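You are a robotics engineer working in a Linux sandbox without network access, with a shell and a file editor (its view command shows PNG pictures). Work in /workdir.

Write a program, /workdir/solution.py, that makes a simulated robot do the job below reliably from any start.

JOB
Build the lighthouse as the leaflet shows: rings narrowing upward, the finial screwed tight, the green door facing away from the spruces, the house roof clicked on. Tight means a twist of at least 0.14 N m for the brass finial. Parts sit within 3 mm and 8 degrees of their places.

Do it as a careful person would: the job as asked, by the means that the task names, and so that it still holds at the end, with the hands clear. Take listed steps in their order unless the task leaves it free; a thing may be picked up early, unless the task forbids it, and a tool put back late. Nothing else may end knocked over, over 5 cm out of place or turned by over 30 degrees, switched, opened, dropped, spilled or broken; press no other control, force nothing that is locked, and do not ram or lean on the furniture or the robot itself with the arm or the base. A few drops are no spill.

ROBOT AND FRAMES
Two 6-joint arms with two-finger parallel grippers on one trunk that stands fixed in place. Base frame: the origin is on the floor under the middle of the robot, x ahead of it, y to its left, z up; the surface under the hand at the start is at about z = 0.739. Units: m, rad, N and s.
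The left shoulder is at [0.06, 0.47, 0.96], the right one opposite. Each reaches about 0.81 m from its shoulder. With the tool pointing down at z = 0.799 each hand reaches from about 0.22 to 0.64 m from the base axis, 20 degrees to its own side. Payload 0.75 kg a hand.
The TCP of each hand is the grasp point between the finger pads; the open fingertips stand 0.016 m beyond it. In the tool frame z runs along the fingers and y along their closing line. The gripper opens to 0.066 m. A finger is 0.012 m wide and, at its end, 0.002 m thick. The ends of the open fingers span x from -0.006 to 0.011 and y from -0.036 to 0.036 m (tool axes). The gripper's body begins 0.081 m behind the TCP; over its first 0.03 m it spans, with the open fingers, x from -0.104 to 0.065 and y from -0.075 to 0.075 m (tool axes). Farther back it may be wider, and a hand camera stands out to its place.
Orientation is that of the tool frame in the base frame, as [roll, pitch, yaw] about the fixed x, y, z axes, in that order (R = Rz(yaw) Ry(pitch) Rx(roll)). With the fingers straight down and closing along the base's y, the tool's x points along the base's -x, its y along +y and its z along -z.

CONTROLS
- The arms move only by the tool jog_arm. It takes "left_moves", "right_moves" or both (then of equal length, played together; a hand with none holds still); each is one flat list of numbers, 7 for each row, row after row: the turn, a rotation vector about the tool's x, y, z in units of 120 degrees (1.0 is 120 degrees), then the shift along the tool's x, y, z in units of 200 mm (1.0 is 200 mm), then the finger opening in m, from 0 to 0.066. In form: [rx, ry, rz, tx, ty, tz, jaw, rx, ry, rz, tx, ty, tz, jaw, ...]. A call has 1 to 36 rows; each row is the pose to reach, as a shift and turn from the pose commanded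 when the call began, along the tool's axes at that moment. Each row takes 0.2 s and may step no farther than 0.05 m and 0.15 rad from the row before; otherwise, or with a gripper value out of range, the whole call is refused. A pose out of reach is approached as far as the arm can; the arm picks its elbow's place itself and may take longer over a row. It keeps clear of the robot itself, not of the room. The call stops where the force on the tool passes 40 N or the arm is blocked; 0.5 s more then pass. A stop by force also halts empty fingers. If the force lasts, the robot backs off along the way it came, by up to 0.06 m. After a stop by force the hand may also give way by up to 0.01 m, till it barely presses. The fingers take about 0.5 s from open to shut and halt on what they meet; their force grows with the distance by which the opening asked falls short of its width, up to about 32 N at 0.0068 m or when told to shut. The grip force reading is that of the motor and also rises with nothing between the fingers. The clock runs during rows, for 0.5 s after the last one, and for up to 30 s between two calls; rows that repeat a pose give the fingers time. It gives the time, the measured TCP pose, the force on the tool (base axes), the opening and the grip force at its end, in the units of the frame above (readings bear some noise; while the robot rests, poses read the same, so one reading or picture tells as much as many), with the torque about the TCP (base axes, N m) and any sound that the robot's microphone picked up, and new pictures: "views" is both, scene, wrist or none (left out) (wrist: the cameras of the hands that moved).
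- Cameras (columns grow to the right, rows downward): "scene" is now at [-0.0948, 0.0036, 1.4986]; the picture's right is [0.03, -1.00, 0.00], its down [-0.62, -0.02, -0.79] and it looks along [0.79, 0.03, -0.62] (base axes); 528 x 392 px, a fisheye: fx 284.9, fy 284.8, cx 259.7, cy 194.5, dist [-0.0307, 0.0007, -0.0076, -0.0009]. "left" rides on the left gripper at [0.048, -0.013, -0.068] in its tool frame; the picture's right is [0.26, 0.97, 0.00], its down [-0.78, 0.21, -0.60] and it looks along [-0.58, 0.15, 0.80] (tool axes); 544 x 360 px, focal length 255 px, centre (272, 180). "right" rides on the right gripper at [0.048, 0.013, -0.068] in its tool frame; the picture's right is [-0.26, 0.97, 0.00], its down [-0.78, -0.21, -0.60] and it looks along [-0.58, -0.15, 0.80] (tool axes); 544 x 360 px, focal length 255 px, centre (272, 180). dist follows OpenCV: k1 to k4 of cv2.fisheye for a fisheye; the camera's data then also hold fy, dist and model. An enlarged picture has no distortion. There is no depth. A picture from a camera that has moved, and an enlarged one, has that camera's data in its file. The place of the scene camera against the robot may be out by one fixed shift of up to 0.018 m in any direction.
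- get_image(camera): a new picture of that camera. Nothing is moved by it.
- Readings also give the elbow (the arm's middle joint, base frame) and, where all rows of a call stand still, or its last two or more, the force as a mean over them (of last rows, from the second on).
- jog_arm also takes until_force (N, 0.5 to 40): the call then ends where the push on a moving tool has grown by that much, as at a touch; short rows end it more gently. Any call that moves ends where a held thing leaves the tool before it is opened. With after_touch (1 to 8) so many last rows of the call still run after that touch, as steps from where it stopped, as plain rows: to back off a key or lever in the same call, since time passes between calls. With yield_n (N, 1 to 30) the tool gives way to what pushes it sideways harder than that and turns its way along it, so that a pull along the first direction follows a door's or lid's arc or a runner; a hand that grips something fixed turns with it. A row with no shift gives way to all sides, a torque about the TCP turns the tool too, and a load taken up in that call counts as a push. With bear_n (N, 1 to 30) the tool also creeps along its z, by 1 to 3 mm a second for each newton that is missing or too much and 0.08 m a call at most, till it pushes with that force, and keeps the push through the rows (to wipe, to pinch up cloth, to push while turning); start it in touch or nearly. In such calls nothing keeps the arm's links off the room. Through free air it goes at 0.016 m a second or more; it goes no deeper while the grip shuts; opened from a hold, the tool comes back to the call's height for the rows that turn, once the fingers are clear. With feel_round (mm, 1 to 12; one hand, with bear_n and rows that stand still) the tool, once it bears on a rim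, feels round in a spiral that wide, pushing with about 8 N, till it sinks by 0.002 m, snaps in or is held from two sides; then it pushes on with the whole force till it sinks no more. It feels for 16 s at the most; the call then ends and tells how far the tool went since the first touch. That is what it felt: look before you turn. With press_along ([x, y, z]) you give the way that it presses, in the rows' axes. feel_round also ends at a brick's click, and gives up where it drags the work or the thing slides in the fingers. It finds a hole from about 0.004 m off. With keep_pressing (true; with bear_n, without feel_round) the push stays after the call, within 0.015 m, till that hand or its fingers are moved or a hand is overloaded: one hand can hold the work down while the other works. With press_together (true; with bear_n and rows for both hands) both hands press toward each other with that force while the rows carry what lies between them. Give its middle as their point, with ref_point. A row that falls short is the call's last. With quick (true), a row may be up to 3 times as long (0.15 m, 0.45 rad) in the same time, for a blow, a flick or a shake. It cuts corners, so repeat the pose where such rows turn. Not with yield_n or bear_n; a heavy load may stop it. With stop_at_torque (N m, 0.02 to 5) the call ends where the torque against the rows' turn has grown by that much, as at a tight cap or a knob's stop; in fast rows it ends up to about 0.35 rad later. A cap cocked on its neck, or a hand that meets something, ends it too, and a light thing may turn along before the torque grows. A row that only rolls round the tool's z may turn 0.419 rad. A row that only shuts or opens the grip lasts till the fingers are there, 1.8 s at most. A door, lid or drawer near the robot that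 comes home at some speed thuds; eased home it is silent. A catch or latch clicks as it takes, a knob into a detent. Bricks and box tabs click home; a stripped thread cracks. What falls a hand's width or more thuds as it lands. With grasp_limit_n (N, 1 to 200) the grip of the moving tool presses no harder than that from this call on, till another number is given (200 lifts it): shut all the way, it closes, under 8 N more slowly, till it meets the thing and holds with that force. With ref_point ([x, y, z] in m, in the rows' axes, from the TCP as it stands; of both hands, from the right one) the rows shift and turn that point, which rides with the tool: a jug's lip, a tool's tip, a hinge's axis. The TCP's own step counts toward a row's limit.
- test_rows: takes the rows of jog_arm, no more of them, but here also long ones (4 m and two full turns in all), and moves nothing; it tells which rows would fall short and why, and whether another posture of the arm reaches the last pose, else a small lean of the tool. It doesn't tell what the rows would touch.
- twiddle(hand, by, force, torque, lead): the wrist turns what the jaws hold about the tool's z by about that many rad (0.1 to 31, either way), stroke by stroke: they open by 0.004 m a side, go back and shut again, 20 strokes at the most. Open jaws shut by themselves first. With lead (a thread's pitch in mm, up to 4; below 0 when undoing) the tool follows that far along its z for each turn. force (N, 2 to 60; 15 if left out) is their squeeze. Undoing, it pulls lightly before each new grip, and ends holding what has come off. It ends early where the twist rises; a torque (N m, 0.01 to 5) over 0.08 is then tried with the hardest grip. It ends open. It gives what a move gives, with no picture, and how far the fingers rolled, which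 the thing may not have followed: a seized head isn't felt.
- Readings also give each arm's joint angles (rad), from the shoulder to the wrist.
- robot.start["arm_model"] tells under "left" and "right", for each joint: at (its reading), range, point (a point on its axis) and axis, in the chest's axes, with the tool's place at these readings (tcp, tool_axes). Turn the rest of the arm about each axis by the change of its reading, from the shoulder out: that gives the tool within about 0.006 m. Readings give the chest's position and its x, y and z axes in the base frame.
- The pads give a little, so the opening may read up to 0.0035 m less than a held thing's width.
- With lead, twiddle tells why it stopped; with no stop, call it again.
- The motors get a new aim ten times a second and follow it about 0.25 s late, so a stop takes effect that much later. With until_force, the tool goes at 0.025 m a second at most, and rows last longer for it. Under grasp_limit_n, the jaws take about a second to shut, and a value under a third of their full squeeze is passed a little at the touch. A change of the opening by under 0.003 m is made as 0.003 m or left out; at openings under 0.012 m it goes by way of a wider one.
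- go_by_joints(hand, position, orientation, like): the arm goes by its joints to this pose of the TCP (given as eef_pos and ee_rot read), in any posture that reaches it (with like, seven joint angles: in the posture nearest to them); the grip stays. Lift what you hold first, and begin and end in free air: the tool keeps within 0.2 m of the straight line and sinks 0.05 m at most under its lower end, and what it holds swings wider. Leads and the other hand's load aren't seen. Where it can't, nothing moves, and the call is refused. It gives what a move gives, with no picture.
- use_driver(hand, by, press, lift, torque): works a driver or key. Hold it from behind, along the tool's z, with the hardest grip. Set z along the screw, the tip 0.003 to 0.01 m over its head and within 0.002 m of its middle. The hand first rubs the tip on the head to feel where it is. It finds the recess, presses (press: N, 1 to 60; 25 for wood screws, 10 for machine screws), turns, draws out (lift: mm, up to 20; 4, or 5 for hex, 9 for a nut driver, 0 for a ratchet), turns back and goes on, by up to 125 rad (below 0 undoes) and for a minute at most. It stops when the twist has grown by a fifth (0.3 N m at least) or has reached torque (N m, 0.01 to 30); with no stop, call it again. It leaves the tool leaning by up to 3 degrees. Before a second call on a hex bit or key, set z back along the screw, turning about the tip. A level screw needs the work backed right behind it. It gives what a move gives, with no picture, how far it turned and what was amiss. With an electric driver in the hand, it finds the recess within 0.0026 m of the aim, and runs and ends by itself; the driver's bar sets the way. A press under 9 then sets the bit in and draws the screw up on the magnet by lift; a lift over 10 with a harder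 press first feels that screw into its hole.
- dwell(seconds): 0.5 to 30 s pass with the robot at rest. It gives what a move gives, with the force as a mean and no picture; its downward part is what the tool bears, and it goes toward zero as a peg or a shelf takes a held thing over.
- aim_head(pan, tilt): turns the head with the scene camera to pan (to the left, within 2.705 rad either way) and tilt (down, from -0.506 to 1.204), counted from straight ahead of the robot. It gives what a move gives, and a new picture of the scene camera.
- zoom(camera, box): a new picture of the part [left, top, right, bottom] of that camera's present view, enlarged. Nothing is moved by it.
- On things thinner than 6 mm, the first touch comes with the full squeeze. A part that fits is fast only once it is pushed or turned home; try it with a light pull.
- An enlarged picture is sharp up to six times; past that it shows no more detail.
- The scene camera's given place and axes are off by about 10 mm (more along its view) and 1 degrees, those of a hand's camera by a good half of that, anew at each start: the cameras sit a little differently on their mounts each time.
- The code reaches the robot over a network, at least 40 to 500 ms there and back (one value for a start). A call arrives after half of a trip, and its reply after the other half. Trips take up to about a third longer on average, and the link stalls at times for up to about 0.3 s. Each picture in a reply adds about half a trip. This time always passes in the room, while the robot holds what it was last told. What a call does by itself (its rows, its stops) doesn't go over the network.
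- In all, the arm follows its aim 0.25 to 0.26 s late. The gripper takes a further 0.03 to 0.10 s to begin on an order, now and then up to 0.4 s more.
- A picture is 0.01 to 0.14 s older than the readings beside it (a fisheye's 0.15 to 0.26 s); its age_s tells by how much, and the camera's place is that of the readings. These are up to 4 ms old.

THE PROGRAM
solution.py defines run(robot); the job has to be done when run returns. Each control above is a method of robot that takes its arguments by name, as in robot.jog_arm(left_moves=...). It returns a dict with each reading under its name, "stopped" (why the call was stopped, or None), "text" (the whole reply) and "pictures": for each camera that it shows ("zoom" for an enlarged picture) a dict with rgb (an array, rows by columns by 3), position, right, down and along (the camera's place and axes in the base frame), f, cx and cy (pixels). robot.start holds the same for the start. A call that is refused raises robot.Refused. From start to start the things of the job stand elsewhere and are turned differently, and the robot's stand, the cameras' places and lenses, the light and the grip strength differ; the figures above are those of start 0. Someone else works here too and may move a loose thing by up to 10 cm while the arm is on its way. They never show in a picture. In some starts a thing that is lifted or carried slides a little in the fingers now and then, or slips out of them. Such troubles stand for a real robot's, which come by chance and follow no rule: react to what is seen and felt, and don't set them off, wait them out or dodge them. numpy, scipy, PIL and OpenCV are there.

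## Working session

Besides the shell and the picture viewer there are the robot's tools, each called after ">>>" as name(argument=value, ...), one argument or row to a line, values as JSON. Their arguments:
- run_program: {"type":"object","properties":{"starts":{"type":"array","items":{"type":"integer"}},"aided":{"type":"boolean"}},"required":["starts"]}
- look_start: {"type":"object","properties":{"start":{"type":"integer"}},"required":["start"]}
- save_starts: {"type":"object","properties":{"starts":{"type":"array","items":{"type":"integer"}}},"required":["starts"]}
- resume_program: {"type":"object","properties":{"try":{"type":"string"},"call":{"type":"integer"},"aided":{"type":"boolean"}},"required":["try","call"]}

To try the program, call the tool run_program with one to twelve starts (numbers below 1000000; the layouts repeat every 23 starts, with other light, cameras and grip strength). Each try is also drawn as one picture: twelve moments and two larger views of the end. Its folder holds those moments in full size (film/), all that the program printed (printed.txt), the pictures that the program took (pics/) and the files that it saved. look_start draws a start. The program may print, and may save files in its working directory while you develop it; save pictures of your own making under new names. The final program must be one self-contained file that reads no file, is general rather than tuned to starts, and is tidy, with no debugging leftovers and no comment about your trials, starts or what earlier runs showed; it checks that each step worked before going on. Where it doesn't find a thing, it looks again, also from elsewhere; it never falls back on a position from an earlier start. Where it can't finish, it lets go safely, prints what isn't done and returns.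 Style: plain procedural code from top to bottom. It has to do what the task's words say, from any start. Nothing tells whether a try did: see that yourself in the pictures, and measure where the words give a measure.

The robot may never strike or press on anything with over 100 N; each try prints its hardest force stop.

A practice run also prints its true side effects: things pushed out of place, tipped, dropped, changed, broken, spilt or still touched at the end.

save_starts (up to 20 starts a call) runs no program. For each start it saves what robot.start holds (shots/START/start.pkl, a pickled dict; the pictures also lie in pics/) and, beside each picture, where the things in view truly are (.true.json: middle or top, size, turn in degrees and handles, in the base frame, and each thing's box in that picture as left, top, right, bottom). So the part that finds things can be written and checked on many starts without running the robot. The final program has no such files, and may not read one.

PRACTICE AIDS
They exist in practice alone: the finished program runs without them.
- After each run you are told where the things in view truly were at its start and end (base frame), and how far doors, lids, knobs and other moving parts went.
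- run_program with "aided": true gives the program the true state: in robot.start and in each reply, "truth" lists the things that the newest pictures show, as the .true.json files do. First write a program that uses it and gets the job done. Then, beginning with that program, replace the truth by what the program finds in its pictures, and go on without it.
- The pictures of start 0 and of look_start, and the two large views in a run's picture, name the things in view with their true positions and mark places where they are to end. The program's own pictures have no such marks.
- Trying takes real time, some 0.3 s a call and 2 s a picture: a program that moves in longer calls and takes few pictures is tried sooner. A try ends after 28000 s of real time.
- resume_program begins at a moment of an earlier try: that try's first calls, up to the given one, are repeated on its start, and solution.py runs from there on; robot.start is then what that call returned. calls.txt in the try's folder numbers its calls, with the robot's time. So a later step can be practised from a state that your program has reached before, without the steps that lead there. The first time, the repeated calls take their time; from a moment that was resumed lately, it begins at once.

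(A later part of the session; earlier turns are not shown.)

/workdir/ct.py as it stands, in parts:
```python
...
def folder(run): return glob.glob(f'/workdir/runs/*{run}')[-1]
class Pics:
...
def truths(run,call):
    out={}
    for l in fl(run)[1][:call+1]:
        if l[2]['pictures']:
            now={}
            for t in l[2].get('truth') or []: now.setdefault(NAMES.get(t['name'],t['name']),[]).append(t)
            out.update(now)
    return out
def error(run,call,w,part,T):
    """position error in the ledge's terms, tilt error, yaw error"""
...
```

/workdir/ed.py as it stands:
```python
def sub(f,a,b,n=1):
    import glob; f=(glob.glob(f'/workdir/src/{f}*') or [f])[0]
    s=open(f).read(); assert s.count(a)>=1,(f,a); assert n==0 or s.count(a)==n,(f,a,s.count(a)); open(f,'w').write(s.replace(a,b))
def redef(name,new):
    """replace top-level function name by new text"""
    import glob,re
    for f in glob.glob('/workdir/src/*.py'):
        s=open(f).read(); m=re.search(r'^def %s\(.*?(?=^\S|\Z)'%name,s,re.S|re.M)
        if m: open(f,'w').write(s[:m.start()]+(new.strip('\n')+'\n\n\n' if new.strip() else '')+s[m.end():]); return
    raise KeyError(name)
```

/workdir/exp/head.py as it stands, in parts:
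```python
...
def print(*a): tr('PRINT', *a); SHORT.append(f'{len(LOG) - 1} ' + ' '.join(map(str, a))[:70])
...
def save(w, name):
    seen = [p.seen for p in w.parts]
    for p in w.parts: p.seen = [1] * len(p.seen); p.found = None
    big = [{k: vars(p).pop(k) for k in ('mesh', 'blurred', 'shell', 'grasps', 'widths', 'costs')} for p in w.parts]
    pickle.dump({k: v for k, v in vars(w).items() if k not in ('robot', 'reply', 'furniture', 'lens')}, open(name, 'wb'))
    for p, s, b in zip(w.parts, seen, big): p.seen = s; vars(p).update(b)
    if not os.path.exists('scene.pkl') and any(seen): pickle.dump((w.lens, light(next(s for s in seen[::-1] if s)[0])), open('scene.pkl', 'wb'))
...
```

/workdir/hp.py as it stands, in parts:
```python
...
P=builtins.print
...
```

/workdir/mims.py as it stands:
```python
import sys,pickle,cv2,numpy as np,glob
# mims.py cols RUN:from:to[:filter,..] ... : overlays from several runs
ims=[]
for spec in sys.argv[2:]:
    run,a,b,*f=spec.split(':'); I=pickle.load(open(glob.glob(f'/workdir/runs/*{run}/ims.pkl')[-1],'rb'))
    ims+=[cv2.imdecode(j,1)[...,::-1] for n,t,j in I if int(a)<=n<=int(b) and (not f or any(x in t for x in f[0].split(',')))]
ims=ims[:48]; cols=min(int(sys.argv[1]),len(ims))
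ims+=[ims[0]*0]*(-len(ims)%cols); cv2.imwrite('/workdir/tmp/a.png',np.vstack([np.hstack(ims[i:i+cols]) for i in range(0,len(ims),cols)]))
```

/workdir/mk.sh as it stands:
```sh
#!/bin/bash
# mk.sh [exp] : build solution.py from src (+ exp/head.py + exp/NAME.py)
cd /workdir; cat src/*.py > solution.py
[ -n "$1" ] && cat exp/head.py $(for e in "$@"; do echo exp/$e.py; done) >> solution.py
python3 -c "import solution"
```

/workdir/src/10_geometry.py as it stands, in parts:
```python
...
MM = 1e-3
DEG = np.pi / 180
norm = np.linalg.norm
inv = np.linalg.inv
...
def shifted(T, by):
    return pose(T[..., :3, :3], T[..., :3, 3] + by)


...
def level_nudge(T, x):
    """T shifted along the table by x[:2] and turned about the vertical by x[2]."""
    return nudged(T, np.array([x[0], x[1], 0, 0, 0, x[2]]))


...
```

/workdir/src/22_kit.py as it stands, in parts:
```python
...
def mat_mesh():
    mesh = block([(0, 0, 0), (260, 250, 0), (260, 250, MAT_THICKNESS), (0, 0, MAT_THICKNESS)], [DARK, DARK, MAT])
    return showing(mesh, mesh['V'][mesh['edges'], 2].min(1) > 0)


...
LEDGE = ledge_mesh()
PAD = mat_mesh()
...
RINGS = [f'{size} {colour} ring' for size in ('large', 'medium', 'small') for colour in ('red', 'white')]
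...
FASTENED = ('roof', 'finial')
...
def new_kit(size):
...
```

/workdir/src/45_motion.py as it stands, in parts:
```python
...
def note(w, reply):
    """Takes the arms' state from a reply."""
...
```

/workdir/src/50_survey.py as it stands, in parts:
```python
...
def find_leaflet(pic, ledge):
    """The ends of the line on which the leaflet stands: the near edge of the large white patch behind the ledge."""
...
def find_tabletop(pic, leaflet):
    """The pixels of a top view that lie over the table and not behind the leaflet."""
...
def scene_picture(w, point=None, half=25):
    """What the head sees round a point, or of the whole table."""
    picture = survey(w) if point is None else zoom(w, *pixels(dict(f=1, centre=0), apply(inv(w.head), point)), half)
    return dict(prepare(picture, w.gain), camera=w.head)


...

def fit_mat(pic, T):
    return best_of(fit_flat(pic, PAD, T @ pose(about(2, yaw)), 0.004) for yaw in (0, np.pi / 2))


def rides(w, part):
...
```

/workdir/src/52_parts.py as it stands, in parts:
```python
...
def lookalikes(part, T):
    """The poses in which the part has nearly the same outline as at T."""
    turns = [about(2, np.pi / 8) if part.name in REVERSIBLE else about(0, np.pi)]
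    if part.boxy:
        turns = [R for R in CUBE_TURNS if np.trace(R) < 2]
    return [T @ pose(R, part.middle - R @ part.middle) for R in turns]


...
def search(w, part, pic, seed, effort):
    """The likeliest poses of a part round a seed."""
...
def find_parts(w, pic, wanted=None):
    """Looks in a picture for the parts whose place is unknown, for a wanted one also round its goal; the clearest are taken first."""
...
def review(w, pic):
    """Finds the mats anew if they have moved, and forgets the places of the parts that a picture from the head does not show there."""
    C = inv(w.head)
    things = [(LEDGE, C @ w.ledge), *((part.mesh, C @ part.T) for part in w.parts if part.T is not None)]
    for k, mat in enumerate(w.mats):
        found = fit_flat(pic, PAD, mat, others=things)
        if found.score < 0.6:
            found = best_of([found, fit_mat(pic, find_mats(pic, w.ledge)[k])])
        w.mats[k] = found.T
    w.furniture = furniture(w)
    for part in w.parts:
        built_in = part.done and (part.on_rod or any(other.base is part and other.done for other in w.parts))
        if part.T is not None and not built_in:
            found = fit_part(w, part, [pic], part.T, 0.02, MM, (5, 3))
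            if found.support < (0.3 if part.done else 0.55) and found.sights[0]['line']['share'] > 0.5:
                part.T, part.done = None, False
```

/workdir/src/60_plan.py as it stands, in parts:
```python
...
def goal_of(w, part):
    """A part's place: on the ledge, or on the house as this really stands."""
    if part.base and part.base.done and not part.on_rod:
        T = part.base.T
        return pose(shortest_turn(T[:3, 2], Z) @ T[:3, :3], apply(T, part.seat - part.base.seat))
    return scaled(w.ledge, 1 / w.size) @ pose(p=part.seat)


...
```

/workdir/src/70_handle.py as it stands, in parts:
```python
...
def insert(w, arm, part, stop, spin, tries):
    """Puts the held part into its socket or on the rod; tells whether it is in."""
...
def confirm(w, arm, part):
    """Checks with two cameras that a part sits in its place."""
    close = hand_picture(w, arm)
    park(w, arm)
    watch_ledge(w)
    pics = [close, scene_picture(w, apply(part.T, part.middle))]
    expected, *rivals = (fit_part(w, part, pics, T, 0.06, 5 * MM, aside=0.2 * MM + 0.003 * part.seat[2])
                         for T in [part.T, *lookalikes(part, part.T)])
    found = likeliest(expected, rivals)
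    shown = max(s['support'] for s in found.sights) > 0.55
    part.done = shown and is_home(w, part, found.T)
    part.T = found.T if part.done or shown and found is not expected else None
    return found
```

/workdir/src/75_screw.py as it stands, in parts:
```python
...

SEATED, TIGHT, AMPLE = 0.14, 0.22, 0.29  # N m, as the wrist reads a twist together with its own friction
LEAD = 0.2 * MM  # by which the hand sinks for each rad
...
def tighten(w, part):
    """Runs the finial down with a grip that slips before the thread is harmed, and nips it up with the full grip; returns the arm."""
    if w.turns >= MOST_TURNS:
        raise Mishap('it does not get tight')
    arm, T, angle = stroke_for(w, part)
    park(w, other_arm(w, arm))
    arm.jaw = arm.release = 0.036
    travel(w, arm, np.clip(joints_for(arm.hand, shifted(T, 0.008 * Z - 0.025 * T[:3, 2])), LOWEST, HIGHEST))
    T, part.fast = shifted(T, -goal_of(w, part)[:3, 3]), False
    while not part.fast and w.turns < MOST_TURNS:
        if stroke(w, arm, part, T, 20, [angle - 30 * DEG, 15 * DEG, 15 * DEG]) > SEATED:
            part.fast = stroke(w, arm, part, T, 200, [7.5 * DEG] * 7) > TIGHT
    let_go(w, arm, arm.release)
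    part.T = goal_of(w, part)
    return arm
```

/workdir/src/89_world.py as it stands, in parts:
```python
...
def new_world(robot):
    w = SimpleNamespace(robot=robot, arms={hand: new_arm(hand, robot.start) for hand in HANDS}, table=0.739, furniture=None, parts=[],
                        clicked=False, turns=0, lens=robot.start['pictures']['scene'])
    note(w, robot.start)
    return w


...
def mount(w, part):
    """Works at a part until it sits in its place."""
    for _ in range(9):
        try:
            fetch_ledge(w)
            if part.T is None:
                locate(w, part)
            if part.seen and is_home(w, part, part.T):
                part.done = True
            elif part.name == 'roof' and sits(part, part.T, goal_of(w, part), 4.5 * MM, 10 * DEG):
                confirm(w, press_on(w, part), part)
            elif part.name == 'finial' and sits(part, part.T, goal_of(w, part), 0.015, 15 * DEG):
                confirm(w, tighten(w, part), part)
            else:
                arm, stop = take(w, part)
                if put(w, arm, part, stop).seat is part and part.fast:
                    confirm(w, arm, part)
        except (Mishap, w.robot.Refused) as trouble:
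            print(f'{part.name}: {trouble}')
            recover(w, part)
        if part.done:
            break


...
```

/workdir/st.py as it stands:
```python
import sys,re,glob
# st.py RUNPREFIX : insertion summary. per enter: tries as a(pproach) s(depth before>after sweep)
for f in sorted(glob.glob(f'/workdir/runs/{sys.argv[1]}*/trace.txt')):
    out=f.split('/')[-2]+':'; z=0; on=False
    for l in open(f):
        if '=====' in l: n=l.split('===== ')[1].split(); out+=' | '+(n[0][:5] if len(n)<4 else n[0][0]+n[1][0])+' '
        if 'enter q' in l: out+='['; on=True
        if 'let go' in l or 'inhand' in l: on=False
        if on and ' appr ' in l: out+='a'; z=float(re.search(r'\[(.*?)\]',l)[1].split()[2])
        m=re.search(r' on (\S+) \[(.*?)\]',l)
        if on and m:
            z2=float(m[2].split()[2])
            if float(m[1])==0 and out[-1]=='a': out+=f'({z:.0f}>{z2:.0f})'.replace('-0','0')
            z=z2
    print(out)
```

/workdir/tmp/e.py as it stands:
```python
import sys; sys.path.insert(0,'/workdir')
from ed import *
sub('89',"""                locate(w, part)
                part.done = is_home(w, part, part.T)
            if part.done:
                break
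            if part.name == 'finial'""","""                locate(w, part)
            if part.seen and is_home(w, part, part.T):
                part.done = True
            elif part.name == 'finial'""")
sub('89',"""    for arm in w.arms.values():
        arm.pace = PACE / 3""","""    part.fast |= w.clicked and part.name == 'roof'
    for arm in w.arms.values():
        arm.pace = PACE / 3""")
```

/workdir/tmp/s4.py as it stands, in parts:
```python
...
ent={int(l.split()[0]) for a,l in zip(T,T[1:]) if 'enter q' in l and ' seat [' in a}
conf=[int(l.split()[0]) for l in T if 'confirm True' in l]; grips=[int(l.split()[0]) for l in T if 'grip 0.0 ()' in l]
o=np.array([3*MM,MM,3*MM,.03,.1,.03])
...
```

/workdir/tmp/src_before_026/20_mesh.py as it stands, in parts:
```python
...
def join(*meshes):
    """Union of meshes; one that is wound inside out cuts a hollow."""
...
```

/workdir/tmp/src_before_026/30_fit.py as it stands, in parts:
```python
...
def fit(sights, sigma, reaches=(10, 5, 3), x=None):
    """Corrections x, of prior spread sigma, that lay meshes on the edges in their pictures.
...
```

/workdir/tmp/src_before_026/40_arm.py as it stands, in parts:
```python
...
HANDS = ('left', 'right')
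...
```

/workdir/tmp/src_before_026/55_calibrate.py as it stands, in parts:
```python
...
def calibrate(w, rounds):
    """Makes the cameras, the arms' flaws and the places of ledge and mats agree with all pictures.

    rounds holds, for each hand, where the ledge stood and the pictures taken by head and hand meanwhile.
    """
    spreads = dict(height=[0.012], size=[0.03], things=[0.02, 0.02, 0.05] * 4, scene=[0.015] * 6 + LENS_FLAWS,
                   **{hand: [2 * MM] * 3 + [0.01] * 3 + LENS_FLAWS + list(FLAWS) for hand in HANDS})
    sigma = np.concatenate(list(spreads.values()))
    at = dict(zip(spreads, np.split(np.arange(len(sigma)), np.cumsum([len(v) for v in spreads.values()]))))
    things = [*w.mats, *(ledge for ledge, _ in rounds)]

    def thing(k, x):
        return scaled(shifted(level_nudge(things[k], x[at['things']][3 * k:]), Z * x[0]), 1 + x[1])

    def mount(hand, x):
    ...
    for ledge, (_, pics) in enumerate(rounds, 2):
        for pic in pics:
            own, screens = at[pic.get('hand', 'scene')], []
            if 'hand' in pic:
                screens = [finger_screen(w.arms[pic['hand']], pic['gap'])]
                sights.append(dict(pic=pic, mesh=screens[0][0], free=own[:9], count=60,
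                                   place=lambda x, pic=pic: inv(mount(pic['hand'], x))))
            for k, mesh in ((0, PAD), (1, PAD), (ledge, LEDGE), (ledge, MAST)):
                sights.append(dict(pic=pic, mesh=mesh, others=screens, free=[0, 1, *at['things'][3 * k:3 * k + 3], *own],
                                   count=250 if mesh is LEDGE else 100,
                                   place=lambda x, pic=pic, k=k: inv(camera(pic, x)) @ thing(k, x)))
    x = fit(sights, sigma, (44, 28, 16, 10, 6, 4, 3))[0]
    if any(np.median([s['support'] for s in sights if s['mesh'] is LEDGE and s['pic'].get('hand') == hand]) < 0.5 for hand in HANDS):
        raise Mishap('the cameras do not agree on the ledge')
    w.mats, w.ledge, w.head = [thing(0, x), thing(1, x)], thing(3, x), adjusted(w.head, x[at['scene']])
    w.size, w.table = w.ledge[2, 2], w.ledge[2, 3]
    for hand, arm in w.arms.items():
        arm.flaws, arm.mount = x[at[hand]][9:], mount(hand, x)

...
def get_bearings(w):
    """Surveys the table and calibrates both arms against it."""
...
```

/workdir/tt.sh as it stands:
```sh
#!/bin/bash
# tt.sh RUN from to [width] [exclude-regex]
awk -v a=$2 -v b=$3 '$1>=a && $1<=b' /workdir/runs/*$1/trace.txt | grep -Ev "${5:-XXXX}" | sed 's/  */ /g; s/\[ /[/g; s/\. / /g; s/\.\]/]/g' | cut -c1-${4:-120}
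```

```bash
cd /workdir && cat > tmp/cal0.py <<'E'
# collect calibration inputs of runs -> tmp/cal/RUN.pkl
import sys; sys.path.insert(0,'/workdir')
from ct import *
class Rep(Pics):
    def __getattr__(s,name):
        if name in('zoom','get_image'): return Pics.__getattr__(s,name)
        def f(**kw):
            k=next(i for i in range(s.k+1,len(s.L)) if s.L[i][0] in('zoom','get_image'))
            return dict(next(l[2] for l in s.L[k::-1] if 'left_eef_pos' in l[2]),stopped=None,text='')
        return f
class Got(Exception): pass
def inputs(run):
    r=Rep(run,0); d=folder(run); st=dict(r.L[0][2]); st['pictures']={c:dict(p,rgb=np.full((392,528,3) if c=='scene' else (360,544,3),100,np.uint8)) for c,p in st['pictures'].items()}; r.start=st
    w=new_world(r); c0=S.calibrate; t0,p0=S.travel,S.park
    def c(w,rounds): raise Got(rounds)
    S.calibrate=c; S.travel=S.park=lambda w,*a: note(w,r.dwell())
    try: get_bearings(w)
    except Got as e: rounds=e.args[0]
    finally: S.calibrate=c0; S.travel,S.park=t0,p0
    return w,rounds
RUNS='019_start0 019_start3 019_start5 019_start7 020_start2 020_start4 020_start6 020_start9 021_start1 021_start8 021_start10 021_start11 027_start33 027_start24 027_start26 027_start29'.split()
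if __name__=='__main__':
    run=sys.argv[1]; w,rounds=inputs(run); f0=S.fit; K=[]
    S.fit=lambda s,*a,**k:(K.append(s),f0(s,*a,**k))[1]
    S.calibrate(w,rounds); ss=[s for s in K[-1] if s['pic'] is rounds[0][1][0]][:4]
    P([round(s['support'],2) for s in ss],[round(np.arctan2(T[1,0],T[0,0])/DEG) for T in w.mats])
    for h in HANDS: P(h,[round(float(s['support']),1) for s in K[-1] if s['pic'].get('hand')==h and s['mesh'] is PAD and len(s['hit'])>30])
    im=ss[0]['pic']['rgb'].clip(0,255).astype(np.uint8).copy()
    for s in ss:
        for p,h in zip(s['line']['uv'],s['hit']): cv2.circle(im,(int(p[0]*16),int(p[1]*16)),30,(0,255,255) if h>.5 else (255,0,255),-1,cv2.LINE_AA,4)
    Image.fromarray(im[:,250:2250]).resize((1700,765)).save('/workdir/tmp/a.png')
E
python3 tmp/cal0.py 027_start29
```

```text
[np.float64(0.69), np.float64(0.63), np.float64(0.52), np.float64(0.89)] [92, 92]
left [0.8, 0.7, 0.6, 0.3, 0.6, 0.4, 0.9, 0.8, 0.6, 0.6, 0.5, 0.9, 0.7, 0.6, 0.7, 0.5, 0.7, 0.5, 0.6]
right [0.6, 0.8, 0.8, 0.3, 0.7, 0.6, 0.5, 0.4, 0.6, 1.0, 0.7, 0.8, 0.6, 0.6, 0.8, 0.6, 0.3, 0.7, 0.7, 0.7, 0.7]
```

View /workdir/tmp/a.png

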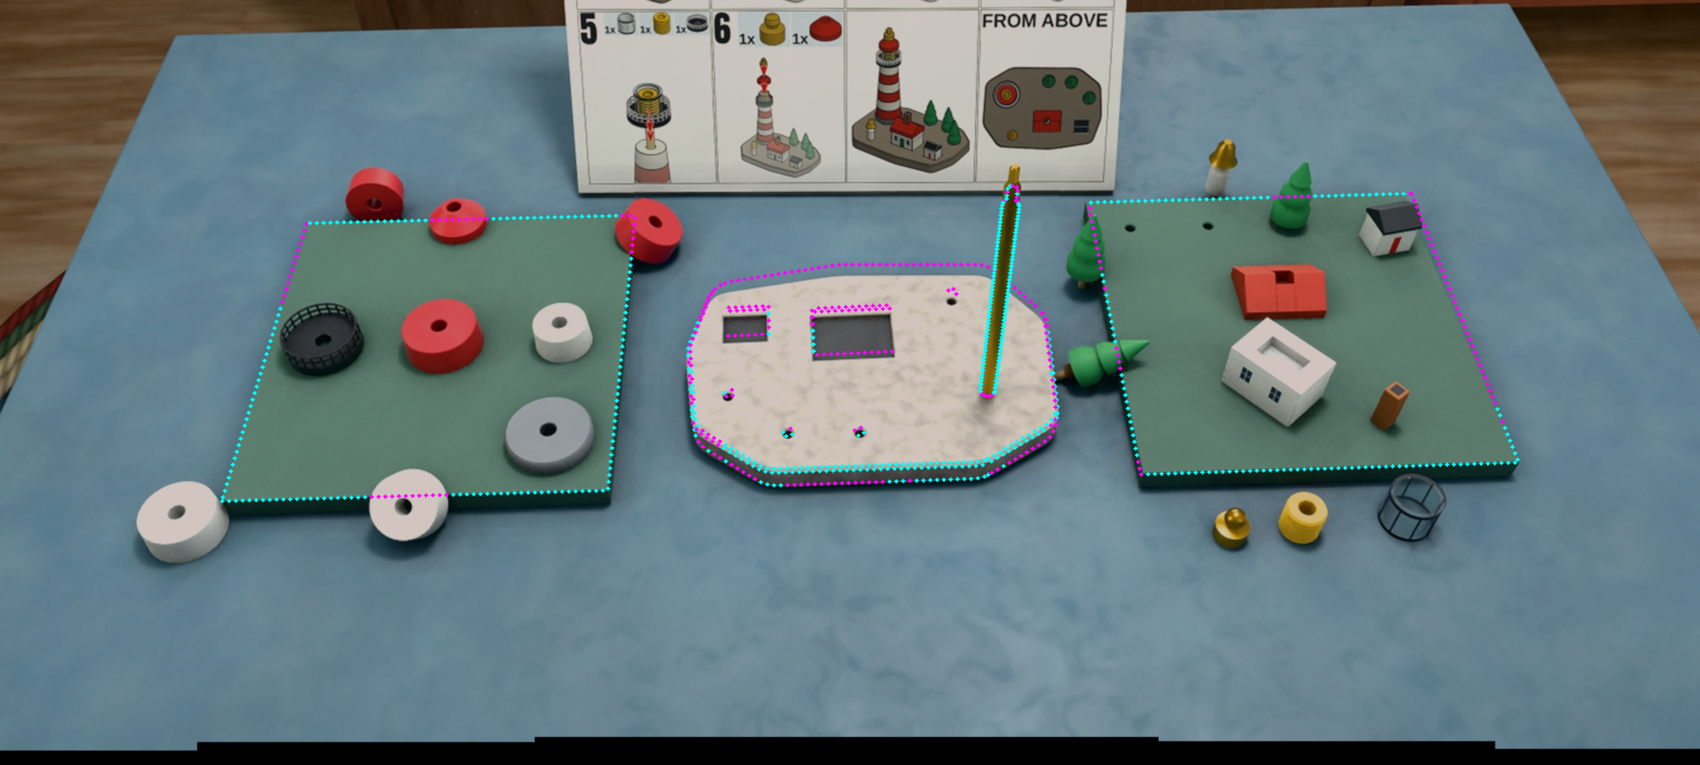

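```bash
cd /workdir; cat par.sh; cat > tmp/cal1.py <<'E'
import sys; sys.path.insert(0,'/workdir'); sys.path.insert(0,'/workdir/tmp')
from cal0 import *
run=sys.argv[1]; w,rounds=inputs(run); f0=S.fit; K=[]; G=w.head
S.fit=lambda s,*a,**k:(K.append(s),f0(s,*a,**k))[1]
S.calibrate(w,rounds); ss=[s for s in K[-1] if s['pic'] is rounds[1][1][0]][-4:]; S.fit=f0
t=truths(run,w.robot.k)['granite ledge'][0]
hand=np.mean([s['support'] for s in K[-1] if 'hand' in s['pic'] and s['mesh'] is LEDGE and len(s['hit'])>50])
out=f"{run[2:]:10} head {np.round((w.head-G)[:3,3]/MM).astype(int)} sup {' '.join(f'''{s['support']:.2f}''' for s in ss)} hands {hand:.3f} asp {' '.join(f'{norm(T[:3,0])/norm(T[:3,1]):.3f}' for T in w.mats)} size {w.size*258-t['size'][0]*1e3:.1f} z {(w.table-t['foot_top_z'][0])/MM:.1f}"
w.parts=new_kit(w.size); pic=scene_picture(w); w.leaflet=find_leaflet(pic,w.ledge); w.tabletop=find_tabletop(pic,w.leaflet); w.parts=[p for p in w.parts if p.name in(*RINGS,'plinth','house','lens','dome')]; S.find_parts(w,pic)
E=np.array([e for p in w.parts if p.T is not None and (e:=error(run,w.robot.k,w,p,p.T)) is not None]); P(out,len(E),'err',np.round(np.median(np.abs(E[:,:3]),axis=0),1),np.round(np.abs(E[:,:2]).max(),1))
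E
R="019_start0 019_start3 019_start5 019_start7 020_start2 020_start4 020_start6 020_start9 021_start1 021_start8 021_start10 021_start11 027_start33 027_start24 027_start26 027_start29"; echo $R > tmp/RUNS; time ./par.sh tmp/cal1.py $R 2>&1 | cut -c1-170 | sort > tmp/cal_old.txt; cat tmp/cal_old.txt
```

```text
#!/bin/bash
# par.sh script args... : run script on each arg, two at a time
export OMP_NUM_THREADS=1 OPENBLAS_NUM_THREADS=1
s=$1; shift; printf '%s\n' "$@" | xargs -P2 -n1 python3 $s
0_start2   head [-8 -8 -7] sup 0.84 0.87 0.91 0.98 hands 0.762 asp 1.000 1.000 size 0.7 z -1.7 10 err [0.3 1.4 1. ] 2.3
0_start4   head [-9  7 -1] sup 0.77 0.83 0.92 0.98 hands 0.785 asp 1.000 1.000 size -0.5 z -1.2 10 err [2.9 0.4 0.3] 5.2
0_start6   head [  8 -11 -13] sup 0.79 0.80 0.92 0.99 hands 0.783 asp 1.000 1.000 size 0.2 z -1.3 10 err [1.3 0.8 0.3] 2.4
0_start9   head [12 -5 -4] sup 0.66 0.84 0.91 0.99 hands 0.731 asp 1.000 1.000 size -0.3 z -1.2 10 err [1.5 0.9 0.4] 5.8
1_start1   head [ 7 10  9] sup 0.65 0.80 0.87 0.97 hands 0.740 asp 1.000 1.000 size 0.0 z -1.6 10 err [2.1 1.9 0.5] 4.4
1_start10  head [ 16  -4 -14] sup 0.74 0.86 0.91 0.98 hands 0.738 asp 1.000 1.000 size -0.8 z -0.4 10 err [0.4 0.4 0.9] 1.7
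1_start11  head [ 21  -9 -11] sup 0.69 0.70 0.86 0.97 hands 0.780 asp 1.000 1.000 size -0.9 z -0.0 10 err [1.6 1.4 0.4] 3.6
1_start8   head [-18  14  14] sup 0.86 0.84 0.91 0.98 hands 0.738 asp 1.000 1.000 size 0.4 z -1.5 10 err [0.4 0.7 0.4] 2.7
7_start24  head [ 14  -4 -18] sup 0.60 0.77 0.89 0.98 hands 0.756 asp 1.000 1.000 size 0.2 z -1.0 10 err [2.5 1.9 0.4] 5.0
7_start26  head [ 34  -9 -10] sup 0.77 0.74 0.91 0.99 hands 0.764 asp 1.000 1.000 size 0.5 z -2.4 10 err [2.9 1.7 0.6] 5.3
7_start29  head [70 -9 52] sup 0.69 0.63 0.48 0.89 hands 0.729 asp 1.000 1.000 size -0.7 z -1.0 10 err [5.1 0.3 0.8] 20.8
7_start33  head [ 5 -7 14] sup 0.75 0.84 0.91 0.97 hands 0.768 asp 1.000 1.000 size -0.4 z -0.5 10 err [0.2 0.3 0.9] 1.2
9_start0   head [-5 -1  0] sup 0.66 0.84 0.94 0.99 hands 0.755 asp 1.000 1.000 size -0.3 z -0.6 10 err [1.5 0.6 0.5] 3.7
9_start3   head [-2  8 -3] sup 0.74 0.74 0.91 0.99 hands 0.783 asp 1.000 1.000 size 0.6 z -2.4 10 err [2.4 1.7 0.4] 5.0
9_start5   head [8 9 1] sup 0.79 0.81 0.88 0.99 hands 0.760 asp 1.000 1.000 size 0.4 z -1.2 10 err [2.2 0.9 0.4] 3.6
9_start7   head [ 13  -1 -14] sup 0.62 0.82 0.91 0.99 hands 0.709 asp 1.000 1.000 size -0.0 z -0.5 10 err [0.9 0.8 0.7] 2.4
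real	3m25.257s
user	6m8.347s
sys	0m13.056s
```

```bash
cd /workdir && python3 - <<'E'
from ed import *
redef('scaled','''
def scaled(T, s, stretch=0.0):
    """T scaled by s, and stretched by a share along its x at the cost of its y."""
    return T * [s + stretch, s - stretch, s, 1]
''')
sub('22','(260, 250, 0), (260, 250, MAT','(255, 255, 0), (255, 255, MAT')
redef('fit_flat','''
def fit_flat(pic, mesh, T, growth=1e-5, stretch=1e-5, others=()):
    """The support that a thing on the table finds near T, and its pose there."""
    sight = dict(pic=pic, mesh=mesh, others=others, place=lambda x: inv(pic['camera']) @ scaled(level_nudge(T, x), 1 + x[3], x[4]))
    x = fit([sight], [0.01, 0.01, 0.05, growth, stretch], (16, 10, 6, 4))[0]
    return SimpleNamespace(score=sight['support'], T=pic['camera'] @ sight['place'](x))
''')
redef('fit_mat','''
def fit_mat(pic, T):
    return fit_flat(pic, PAD, T, 0.004, 0.02)
''')
sub('55',"things=[0.02, 0.02, 0.05] * 4,","things=[0.02, 0.02, 0.05] * 4, stretch=[0.02, 0.02, 1e-6, 1e-6],\n                  ")
sub('55',"""LENS_FLAWS,
                   **{hand""","""LENS_FLAWS, **{hand""")
sub('55',"Z * x[0]), 1 + x[1])","Z * x[0]), 1 + x[1], x[at['stretch']][k])")
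sub('55',"free=[0, 1, *at['things'][3 * k:3 * k + 3], *own],\n                                   count=250 if mesh is LEDGE else 100,","count=250 if mesh is LEDGE else 100,\n                                   free=[0, 1, *at['things'][3 * k:3 * k + 3], at['stretch'][k], *own],")
E
./mk.sh full; ./par.sh tmp/cal1.py $(cat tmp/RUNS) 2>&1 | cut -c1-170 | sort
```

```text
0_start2   head [-7 -7 -7] sup 0.84 0.87 0.90 0.98 hands 0.762 asp 0.961 0.961 size 0.7 z -1.7 10 err [0.4 1.3 1. ] 2.3
0_start4   head [-10   6   0] sup 0.76 0.84 0.92 0.98 hands 0.784 asp 0.962 0.958 size -0.4 z -1.2 10 err [2.9 0.4 0.2] 5.4
0_start6   head [  7 -10 -14] sup 0.79 0.80 0.92 0.99 hands 0.782 asp 1.040 1.042 size 0.1 z -1.2 10 err [1.3 0.8 0.4] 2.4
0_start9   head [11 -5 -4] sup 0.66 0.84 0.92 0.99 hands 0.730 asp 1.041 1.042 size -0.4 z -1.1 10 err [1.3 0.9 0.4] 2.8
1_start1   head [ 7 10  9] sup 0.66 0.81 0.87 0.97 hands 0.740 asp 1.037 1.044 size -0.0 z -1.5 10 err [2.3 1.9 0.5] 4.6
1_start10  head [ 15  -5 -13] sup 0.75 0.86 0.91 0.98 hands 0.738 asp 1.042 1.040 size -0.6 z -0.4 10 err [0.4 0.4 0.9] 1.8
1_start11  head [ 18  -9 -13] sup 0.69 0.87 0.87 0.99 hands 0.783 asp 0.959 0.963 size -0.5 z -0.5 10 err [1.4 1.2 0.7] 21.4
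1_start8   head [-18  14  14] sup 0.86 0.84 0.91 0.98 hands 0.740 asp 0.961 0.963 size 0.4 z -1.6 10 err [0.5 0.7 0.4] 2.9
7_start24  head [ 15  -4 -18] sup 0.61 0.78 0.88 0.98 hands 0.756 asp 1.036 1.041 size 0.0 z -0.9 10 err [2.7 1.8 0.4] 5.1
7_start26  head [36 -9 -9] sup 0.78 0.75 0.92 0.99 hands 0.761 asp 1.037 1.038 size 0.6 z -2.5 10 err [2.7 1.7 0.5] 4.8
7_start29  head [ 8 -2  7] sup 0.76 0.77 0.92 0.98 hands 0.745 asp 1.041 1.041 size 0.8 z -1.1 10 err [1.5 0.9 0.8] 3.0
7_start33  head [ 5 -7 14] sup 0.75 0.84 0.91 0.97 hands 0.768 asp 1.041 1.040 size -0.4 z -0.3 10 err [0.2 0.2 0.8] 1.2
9_start0   head [-6 -1 -2] sup 0.65 0.85 0.91 0.99 hands 0.750 asp 0.960 0.959 size -0.7 z -0.4 10 err [1.7 0.4 0.4] 4.2
9_start3   head [-2  6  0] sup 0.75 0.74 0.91 0.99 hands 0.787 asp 1.040 1.037 size 0.9 z -2.2 10 err [2.  0.6 0.2] 3.3
9_start5   head [9 9 0] sup 0.79 0.80 0.88 0.98 hands 0.761 asp 1.038 1.038 size 0.4 z -1.2 10 err [2.2 0.9 0.3] 3.5
9_start7   head [ 12  -1 -14] sup 0.62 0.82 0.91 0.99 hands 0.710 asp 1.042 1.040 size 0.0 z -0.5 10 err [0.8 0.7 0.8] 2.1
```

```bash
cd /workdir && cat > fs.sh <<'E'
#!/bin/bash
# fs.sh RUN : compact finial strokes
for r in "$@"; do echo "## $r"; sed -n '/===== finial/,$p' /workdir/runs/*$r/trace.txt | python3 -c "
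import sys,re
o=[]
for l in sys.stdin:
    m=re.search(r'swing (\d+).*M \[.*, (.*)\] roll (\S+) gap (\S+)',l); l=re.sub(r'\[ ','[',re.sub(r' +',' ',l.strip()))
    if m: o.append(f'{float(m[2])*100:.0f}')
    elif 'grip 0.0 ' in l: o.append('|'+l.split()[0]+('g' if '(20' in l else 'G'))
    elif re.search('PRINT|stroke|caught|confirm|heard',l): o.append('<'+l[:70]+'>')
print(' '.join(o))"; done
E
chmod +x fs.sh; ./fs.sh 027_start33 027_start24 027_start26; for r in 33 24 26; do grep -E "press|push|snap" runs/027_start$r/trace.txt | sed 's/  */ /g' | cut -c1-100; done
```

```text
## 027_start33
|846G <862 caught False []> <871 caught True []> <875 stroke left lean 0 angle 300 [-1.06, 0.54, 1.12, 0.0, 1.48, -2.63]> |881g 0 2 4 |893g 6 5 1 |903g 9 8 2 |913g 4 8 4 |925g 4 0 5 |936g 5 2 1 |953g 2 1 3 |964g 1 -1 0 |975g 19 11 9 |985g 28 22 19 13 8 31 <1002 confirm True [0.69, 0.76]> <1014 PRINT The lighthouse is built.>
## 027_start24
|802G <817 caught True []> <822 stroke left lean 8 angle 150 [-0.83, 0.74, 0.76, 0.13, 1.61, -1.35> |831g 2 4 5 |839g 6 7 2 |847g 6 8 3 |857g 3 4 6 |867g 1 6 0 |877g 2 5 6 |886g 1 8 4 |895g 5 7 7 |905g 8 5 6 |914g 8 10 10 |922g 5 7 5 |937g 1 4 3 |946g 14 16 10 |955g 23 23 15 13 8 14 28 <972 PRINT ledge moved 4.9> <973 confirm True [0.72, 0.8]> <985 PRINT The lighthouse is built.>
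## 027_start26
|848G <865 caught False []> <875 caught True []> <880 stroke left lean 0 angle 300 [-0.89, 0.58, 1.01, 0.0, 1.55, -2.46]> |888g 0 2 4 |900g 0 2 4 |911g 3 4 3 |921g 3 -1 -1 |933g 5 3 4 |944g 4 4 5 |955g 3 4 1 |966g 5 2 4 |977g 12 11 9 |987g 6 20 17 |998g 9 20 24 24 16 10 12 <1015 PRINT ledge moved 3.6> <1016 confirm False [0.69, 0.78]> <1016 PRINT unconfirmed finial> |1024G <1027 PRINT finial: stopped in row 6 (left hand): the arm was blocked (> <1029 PRINT left arm: stopped in row 8 (left hand): the arm was blocked> <1031 PRINT left arm: stopped in row 8 (left hand): the arm was blocked> <1052 PRINT ledge moved 60.1> <1064 stroke left lean 0 angle 300 [-0.91, 0.41, 1.29, 0.0, 1.44, -2.48> |1069g <1071 PRINT finial: stopped in row 5 (left hand): the held thing left t> <1082 stroke left lean 0 angle 300 [-0.91, 0.41, 1.29, 0.0, 1.44, -2.48> |1088g 21 7 11 <1097 PRINT finial: the ledge is not where it was> <1114 PRINT ledge moved 33.8> <1114 stroke left lean 0 angle 300 [-0.91, 0.34, 1.41, 0.0, 1.4, -2.48]> |1118g 4 <1121 PRINT finial: stopped in row 7 (left hand): the held thing left t> <1132 PRINT ledge moved 14.5> <1132 stroke left lean 0 angle 300 [-0.88, 0.34, 1.41, 0.0, 1.4, -2.45]> |1136g 26 20 10 |1147g 24 27 21 9 7 15 20 <1165 confirm False [0.63, 0.79]> <1165 PRINT unconfirmed finial> |1176G <1179 PRINT finial: stopped in row 6 (left hand): the held thing left t> <1199 PRINT ledge moved 60.5> <1211 stroke left lean 0 angle 300 [-0.84, 0.2, 1.61, 0.0, 1.33, -2.67]> |1219g 19 5 16 |1231g 18 14 8 27 26 23 14 <1249 confirm True [0.71, 0.79]> <1261 PRINT The lighthouse is built.>
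408 press left lean 0 [-0.92, 0.97, 0.82, 0.0, 1.35, 1.78]
418 push [ 1.9 -0.5 -0.1] F [ 3.1 -3.9 13. ] gap 26.5
419 push [ 1.8 -0.4 0.1] F [-4. 3.6 9.4] gap 26.5
420 push [ 1.9 -0.3 0. ] F [-0.8 1.3 12.8] gap 26.5
421 push [ 2. -0.5 -0.1] F [ 0.5 -1.7 15.9] gap 26.5
422 ~ jog_arm heard: snap
422 push [ 1.7 -0.2 -1.4] F [ 0.6 -3. 20.7] gap 26.7
358 press left lean 0 [-0.96, 0.73, 1.28, 0.0, 1.13, -1.88]
369 ~ jog_arm heard: snap
369 push [-0.9 -2.6 -0.3] F [-0.8 -0.3 10.6] gap 26.6
374 press right lean 0 [0.89, 0.87, 1.01, 0.0, 1.27, 1.66]
382 ~ jog_arm heard: snap
382 push [ 0.8 -0.8 1.8] F [-1.6 -5.7 9.6] gap 26.3
```

```bash
cd /workdir && ./tt.sh 027_start26 985 1027 150 "sits False \[ *-?[0-9][0-9]" | sed 's/rot.*F /F /' | tail -42; ./tt.sh 027_start26 1160 1166 150; ./tt.sh 027_start24 820 975 100 | grep -E "straddle|sits"; python3 mims.py 8 027_start26:995:1025 027_start26:1165:1172 027_start24:973:973
```

```text
985 swing -300 [-0.3 0.7 -0.4] F [1.8 -1 -0.1] M [-0.09, -0.09, 0.0] roll 0.000 gap 36.0 grip 0.1
985 twist 0.12 turns 7.5 4035s
986 seat [-0.1 -0 0.8] [0.1 -0.2 0.1] [(0, 0.0), (168, 0.9), (188, 0.66)]
986 straddle [0 -0 0.8] in tool [4.1 0.3 19.5]
987 grip 0.0 (20,) gap 20.0 off [-0.4 0.8 0.6] F [1.6 -2.1 -5.7]
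989 swing 270 [-0.7 0.5 -0.3] F [5.1 -5.8 0.6] M [0.12, 0.04, 0.06] roll 0.060 gap 20.5 grip 20.0
990 swing 15 [-0.1 0.5 0.1] F [2.7 -5.4 0 ] M [-0.08, 0.05, 0.2] roll 0.200 gap 19.8 grip 17.3
991 swing 15 [0.2 0.6 -0.1] F [1.8 -4 0.1] M [-0.11, -0.04, 0.17] roll 0.171 gap 20.8 grip 20.1
993 grip 0.036 () gap 35.7 off [-0 0.1 0 ] F [-0.3 0.5 -0.6]
995 swing -300 [0.2 0.3 0.2] F [5.5 -5.9 0.9] M [0.0, -0.02, 0.02] roll 0.020 gap 35.7 grip 0.0
995 twist 0.2 turns 8.3 4269s
996 seat [-0.3 -0.2 0.9] [0.1 -0.3 0.1] [(0, 0.0), (169, 0.9), (190, 0.66)]
997 straddle [0 -0 0.8] in tool [3.2 0.6 19.7]
998 grip 0.0 (200,) gap 20.7 off [0.5 -0.3 0.1] F [-4.4 5.4 -0.3]
999 swing 7 [-0.1 -0.1 0.1] F [-3.1 3.5 -0.5] M [0.02, -0.04, 0.09] roll 0.090 gap 20.3 grip 25.9
1000 swing 7 [-0.1 0.2 0.1] F [0 1.1 1.3] M [0.07, 0.13, 0.2] roll 0.200 gap 20.2 grip 26.0
1001 swing 7 [-0.3 -0.6 0.2] F [-1.3 -1.1 5.2] M [0.17, 0.16, 0.24] roll 0.240 gap 20.5 grip 25.6
1002 swing 7 [-0.9 -0.8 0.2] F [-4.2 4.5 -0.5] M [0.04, -0.08, 0.24] roll 0.240 gap 20.8 grip 25.8
1003 swing 7 [-0.9 -0.4 0.2] F [0.7 -0.2 0.7] M [0.05, 0.01, 0.16] roll 0.160 gap 20.9 grip 25.6
1004 swing 7 [-1.3 -1 0.3] F [-0.6 -0.3 10.3] M [0.16, 0.14, 0.1] roll 0.099 gap 20.7 grip 26.0
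1005 swing 7 [-2.4 -1.6 0.2] F [-6 4.4 0.7] M [-0.02, 0.03, 0.12] roll 0.120 gap 20.2 grip 26.4
1007 grip 0.036 () gap 36.1 off [0.1 0.3 0 ] F [-1.5 2 -1 ]
1008 swing -52 [-1 0.4 0.3] F [3.6 -4.1 0.7] M [0.04, 0.02, 0.0] roll 0.000 gap 36.1 grip 0.0
1008 twist 0.24 turns 8.5 4484s
1008 let go [-1 0.4 0.3] F [3.6 -4.1 0.7] M [0.04, 0.02, 0.0] roll 0.000 gap 36.1 grip 0.0
1010 grip 0.052 () gap 52.3 off [0.1 0.4 0.2] F [1.9 -2.5 0.3]
1015 PRINT ledge moved 3.6
1016 sits False [0.5 0.4 -5.4] [-132.3 119.6 -1.2]
1016 confirm False [0.69, 0.78]
1016 PRINT unconfirmed finial
1016 sits False [0.5 0.4 -5.4] [-132.3 119.6 -1.2]
1016 plan finial 2.4 g0.0l-96>82G0
1018 inspect [-0.5 1 0.6] [11.1 -6.6 4.4] 0.64 tilt 165
1018 plan finial 2.2 g0.0l-98>67G0
1024 grip 0.0 () gap 20.3 off [-0.7 0.2 0.8] F [-0.5 1.2 -1.1]
1025 on 15.0 [2.7 10.4 -21.5] lag -13.9 F [6.1 -1.8 -9.8]
1026 on 25.0 [2.6 10.9 -20.8] lag -38.2 F [6.4 -0.9 -11.6]
1027 ~ jog_arm stopped in row 6 (left hand): the arm was blocked (hand on something outside); the commanded pose is now the measured one
1027 PRINT finial: stopped in row 6 (left hand): the arm was blocked (hand on something outside); the commanded pose is now the measured one
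1164 ledge moved 2.6
1165 sits False [0.2 0.4 -4.9] [-145.2 103.4 -1.3]
1165 confirm False [0.63, 0.79]
1165 PRINT unconfirmed finial
1165 sits False [0.2 0.4 -4.9] [-145.2 103.4 -1.3]
1165 plan finial 2.4 g0.0l96>-82G0
822 sits True [0 0 0] [0 -0 180]
830 straddle [0 0 0.4] in tool [3.8 0 18.9]
838 straddle [0 0 -0.1] in tool [3.5 0.1 18.8]
846 straddle [0 0 0.1] in tool [3.8 -0.2 18.4]
856 straddle [0 0 -0] in tool [4.8 1 20.7]
866 straddle [0 0 -0] in tool [4.7 0.8 19.9]
876 straddle [0 0 0.1] in tool [3.8 -0.3 18.7]
885 straddle [0 0 0.3] in tool [3.9 -0.3 20.7]
894 straddle [0 0 0.3] in tool [5.3 -0.5 20.2]
904 straddle [0 0 0.1] in tool [4 -0.4 21.6]
913 straddle [0 0 0.3] in tool [4.4 1.2 20.4]
921 straddle [0 0 0.2] in tool [3.9 0.9 19.3]
936 straddle [0 0 0.1] in tool [4.6 0.1 20.9]
945 straddle [0 0 0.4] in tool [4.1 0.7 18.6]
954 straddle [0 0 0.3] in tool [4.2 -0.1 18.4]
973 sits True [0.7 -0 0.5] [0.4 -2.4 -8.2]
```

View /workdir/tmp/a.png

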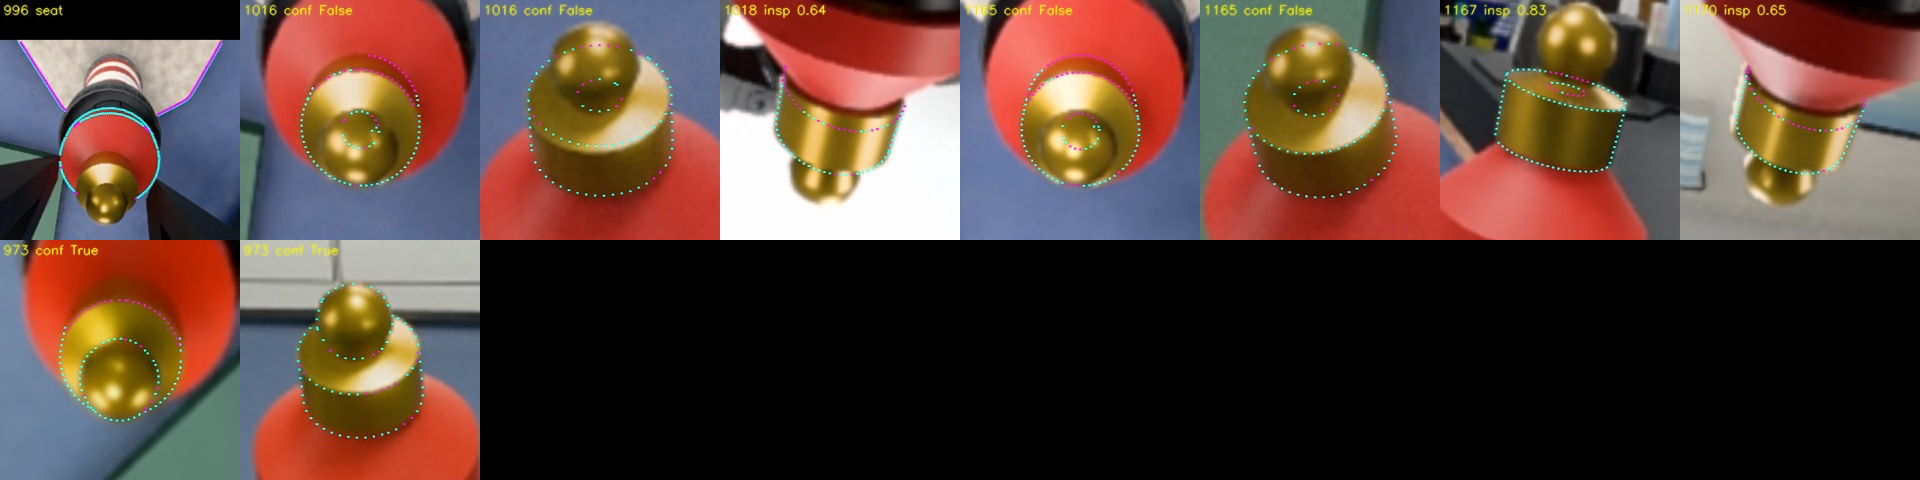

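```bash
cd /workdir && python3 - <<'E'
from ed import *
sub('70',"for T in [part.T, *lookalikes(part, part.T)])","for T in [part.T, *lookalikes(part, part.T) * (part.name not in FASTENED)])")
sub('89',"0.015, 15 * DEG):","0.015, np.inf):")
sub('75',"0.14, 0.22, 0.29","0.14, 0.2, 0.29")
sub('75',"    T, part.fast = shifted(T, -goal_of(w, part)[:3, 3]), False\n","    part.T, part.fast = goal_of(w, part), False\n    T = shifted(T, -part.T[:3, 3])\n")
sub('75',"    part.T = goal_of(w, part)\n    return arm","    return arm")
E
./mk.sh full; ./tt.sh 027_start33 165 190 130 "sits False" | head -12;  ./tt.sh 027_start33 798 838 130 "sits False \[ *-?[0-9][0-9]"; python3 st.py 027 | cut -c1-400; python3 mims.py 8 027_start33:165:172 027_start33:795:838
```

```text
167 sits True [-0 0.7 0.6] [-0.3 -0 43.3]
167 confirm True [0.84, 0.81]
167 ===== shed 397s
167 plan shed 2.6 g1.0r43>-45G0
169 inspect [1 -1.5 0.1] [0 -0.2 -0.1] 0.00 tilt 88
169 PRINT shed: it is not where it was
187 found shed [509.2 -358.4 748.3] tilt 89 0.75
187 found roof None
187 plan shed 2.2 g1.0r44>-45G0
189 inspect [-1.8 0.9 0.2] [-0 0 -0.1] 0.78 tilt 89
189 plan shed 2.2 g1.0r44>-45G0
799 inspect [0.3 0.4 -3.7] [4.8 -14.7 1.6] 0.91 tilt 0
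799 plan dome 1.5 g0.3l0>-0G0
801 inspect [0.1 -0.6 -1 ] [-0 -0 0.9] 0.82 tilt 0
801 plan dome 1.6 g0.3l-0>-0G0
807 grip 0.0 () gap 37.6 off [-1.6 2 0.4] F [-3.1 2.2 2.9]
808 on 15.0 [227.4 196.4 -171 ] lag 0.8 F [1.2 0.1 -1.9]
809 on 25.0 [226.3 196.9 -147.2] lag -0.4 F [-1.1 0.8 -1.8]
811 inhand [1.1 0.1 -0.6] [-0.1 -0.5 -0 ] 0.89
811 seat [0.5 -0.2 -0 ] [-0.1 -0.2 0.1] [(0, 0.0), (0, 0.0), (156, 0.5)]
813 inhand [0 0 -0] [0 0 0] 0.90
813 seat [1 -0.2 -0.2] [0.1 -0 0.1] [(1, 0.0), (99, 0.66), (154, 0.67)]
813 enter q [-1.06, 0.58, 0.96, 0.0, 1.6, 0.07] give 0.95
814 ~ jog_arm stopped in row 5 (left hand): the held thing left the tool; the commanded pose is now the measured one
814 PRINT dome: stopped in row 5 (left hand): the held thing left the tool; the commanded pose is now the measured one
815 let go [-0.3 -0.1 -0.3] rot [-0 0.1 0 ] F [0.7 -1.6 0.8] M [0.04, 0.01, -0.01] roll -0.010 gap 0.0 grip 26.5
817 grip 0.066 () gap 66.0 off [-0.6 1.5 -1.3] F [1.1 -2.5 -0.6]
836 found dome [308.7 27.6 921.2] tilt 0 0.78
836 sits True [-0 0.3 0.4] [0 -0 -30.3]
836 ===== finial 2000s
836 plan finial 1.5 g0.3r-15>-15G0
838 inspect [-1.6 1.5 -0.5] [0 -0 1.5] 0.90 tilt 0
838 plan finial 1.6 g0.3r-15>-15G0
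027_start24: | bell [a | shed [a(-2>-2)a(-3>-3)a(-2>-4) | house [a | spruc [a(0>-2) | spruc [a(-2>-4) | spruc [a | roof [a(0>-2) | chimn [a(-2>-5) | plint [a | lr [a | lw [aa | mr [a | mw [a | sr [a | sw [a | galle [a | lens [a | windo [a | dome [a(7>4)[a | finia [a(0>0)
027_start26: | shed [a[a | house [a | spruc [a(5>1)a(0>-1)a(-4>-4) | bell [a(-1>-2) | spruc [a(-2>-3) | spruc [a | roof [a | chimn [a(2>0) | plint [a(-1>-2) | lr [aa(-1>-2)a(-2>-6) | lw [a(-1>-2)a(-1>-2)a(-2>-4) | mr [a | mw [a(-1>-5) | sr [a | sw [a | galle [a | lens [a(-1>-3) | windo [a | dome [a | finia [a(0>0)a(-1>-1)
027_start29: | shed [a(-2>-5)[a[aa[aa(-2>-3)[a[a[a(-1>-1)a(-2>-3)[a(-1>-1)a(-1>-1)a(-1>-2)[a[a(-1>-1)a(-1>-2) | house [a(0>-1)a[a(1>1)a(0>0)a(1>-1)[a(1>1)a(1>1)a(0>0)a(0>1)[a(0>0)a(1>1)a(1>-1)[a(0>-1)a(2>1)a(1>-1)[a(0>0)a(1>-1)a(0>-2)[a(0>0)a(0>0)a(0>-4)[a(0>1)a(0>0)a(0>-3)[a(2>1)a(1>1)a(1>1)[a(1>0)a(1>0)a(1>1)a(0>0)[a(0>-1)a(0>1)a(0>0)a(1>0)a(0>0)a(0>0)a(0>0)[a(-1>-1)a(0>2)a(0>-4)[a(1>1)a(0>0)a(0
027_start33: | spruc [a[a(-2>-2) | shed [a | house [a | spruc [a | bell [a | spruc [a(0>0)a(-2>-7) | roof [a | chimn [a | plint [a | lr [a | lw [a | mr [a | mw [a | sr [a | sw [a | galle [a | lens [a | windo [a | dome [ | finia [a(-1>-1)a(-1>-1)
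```

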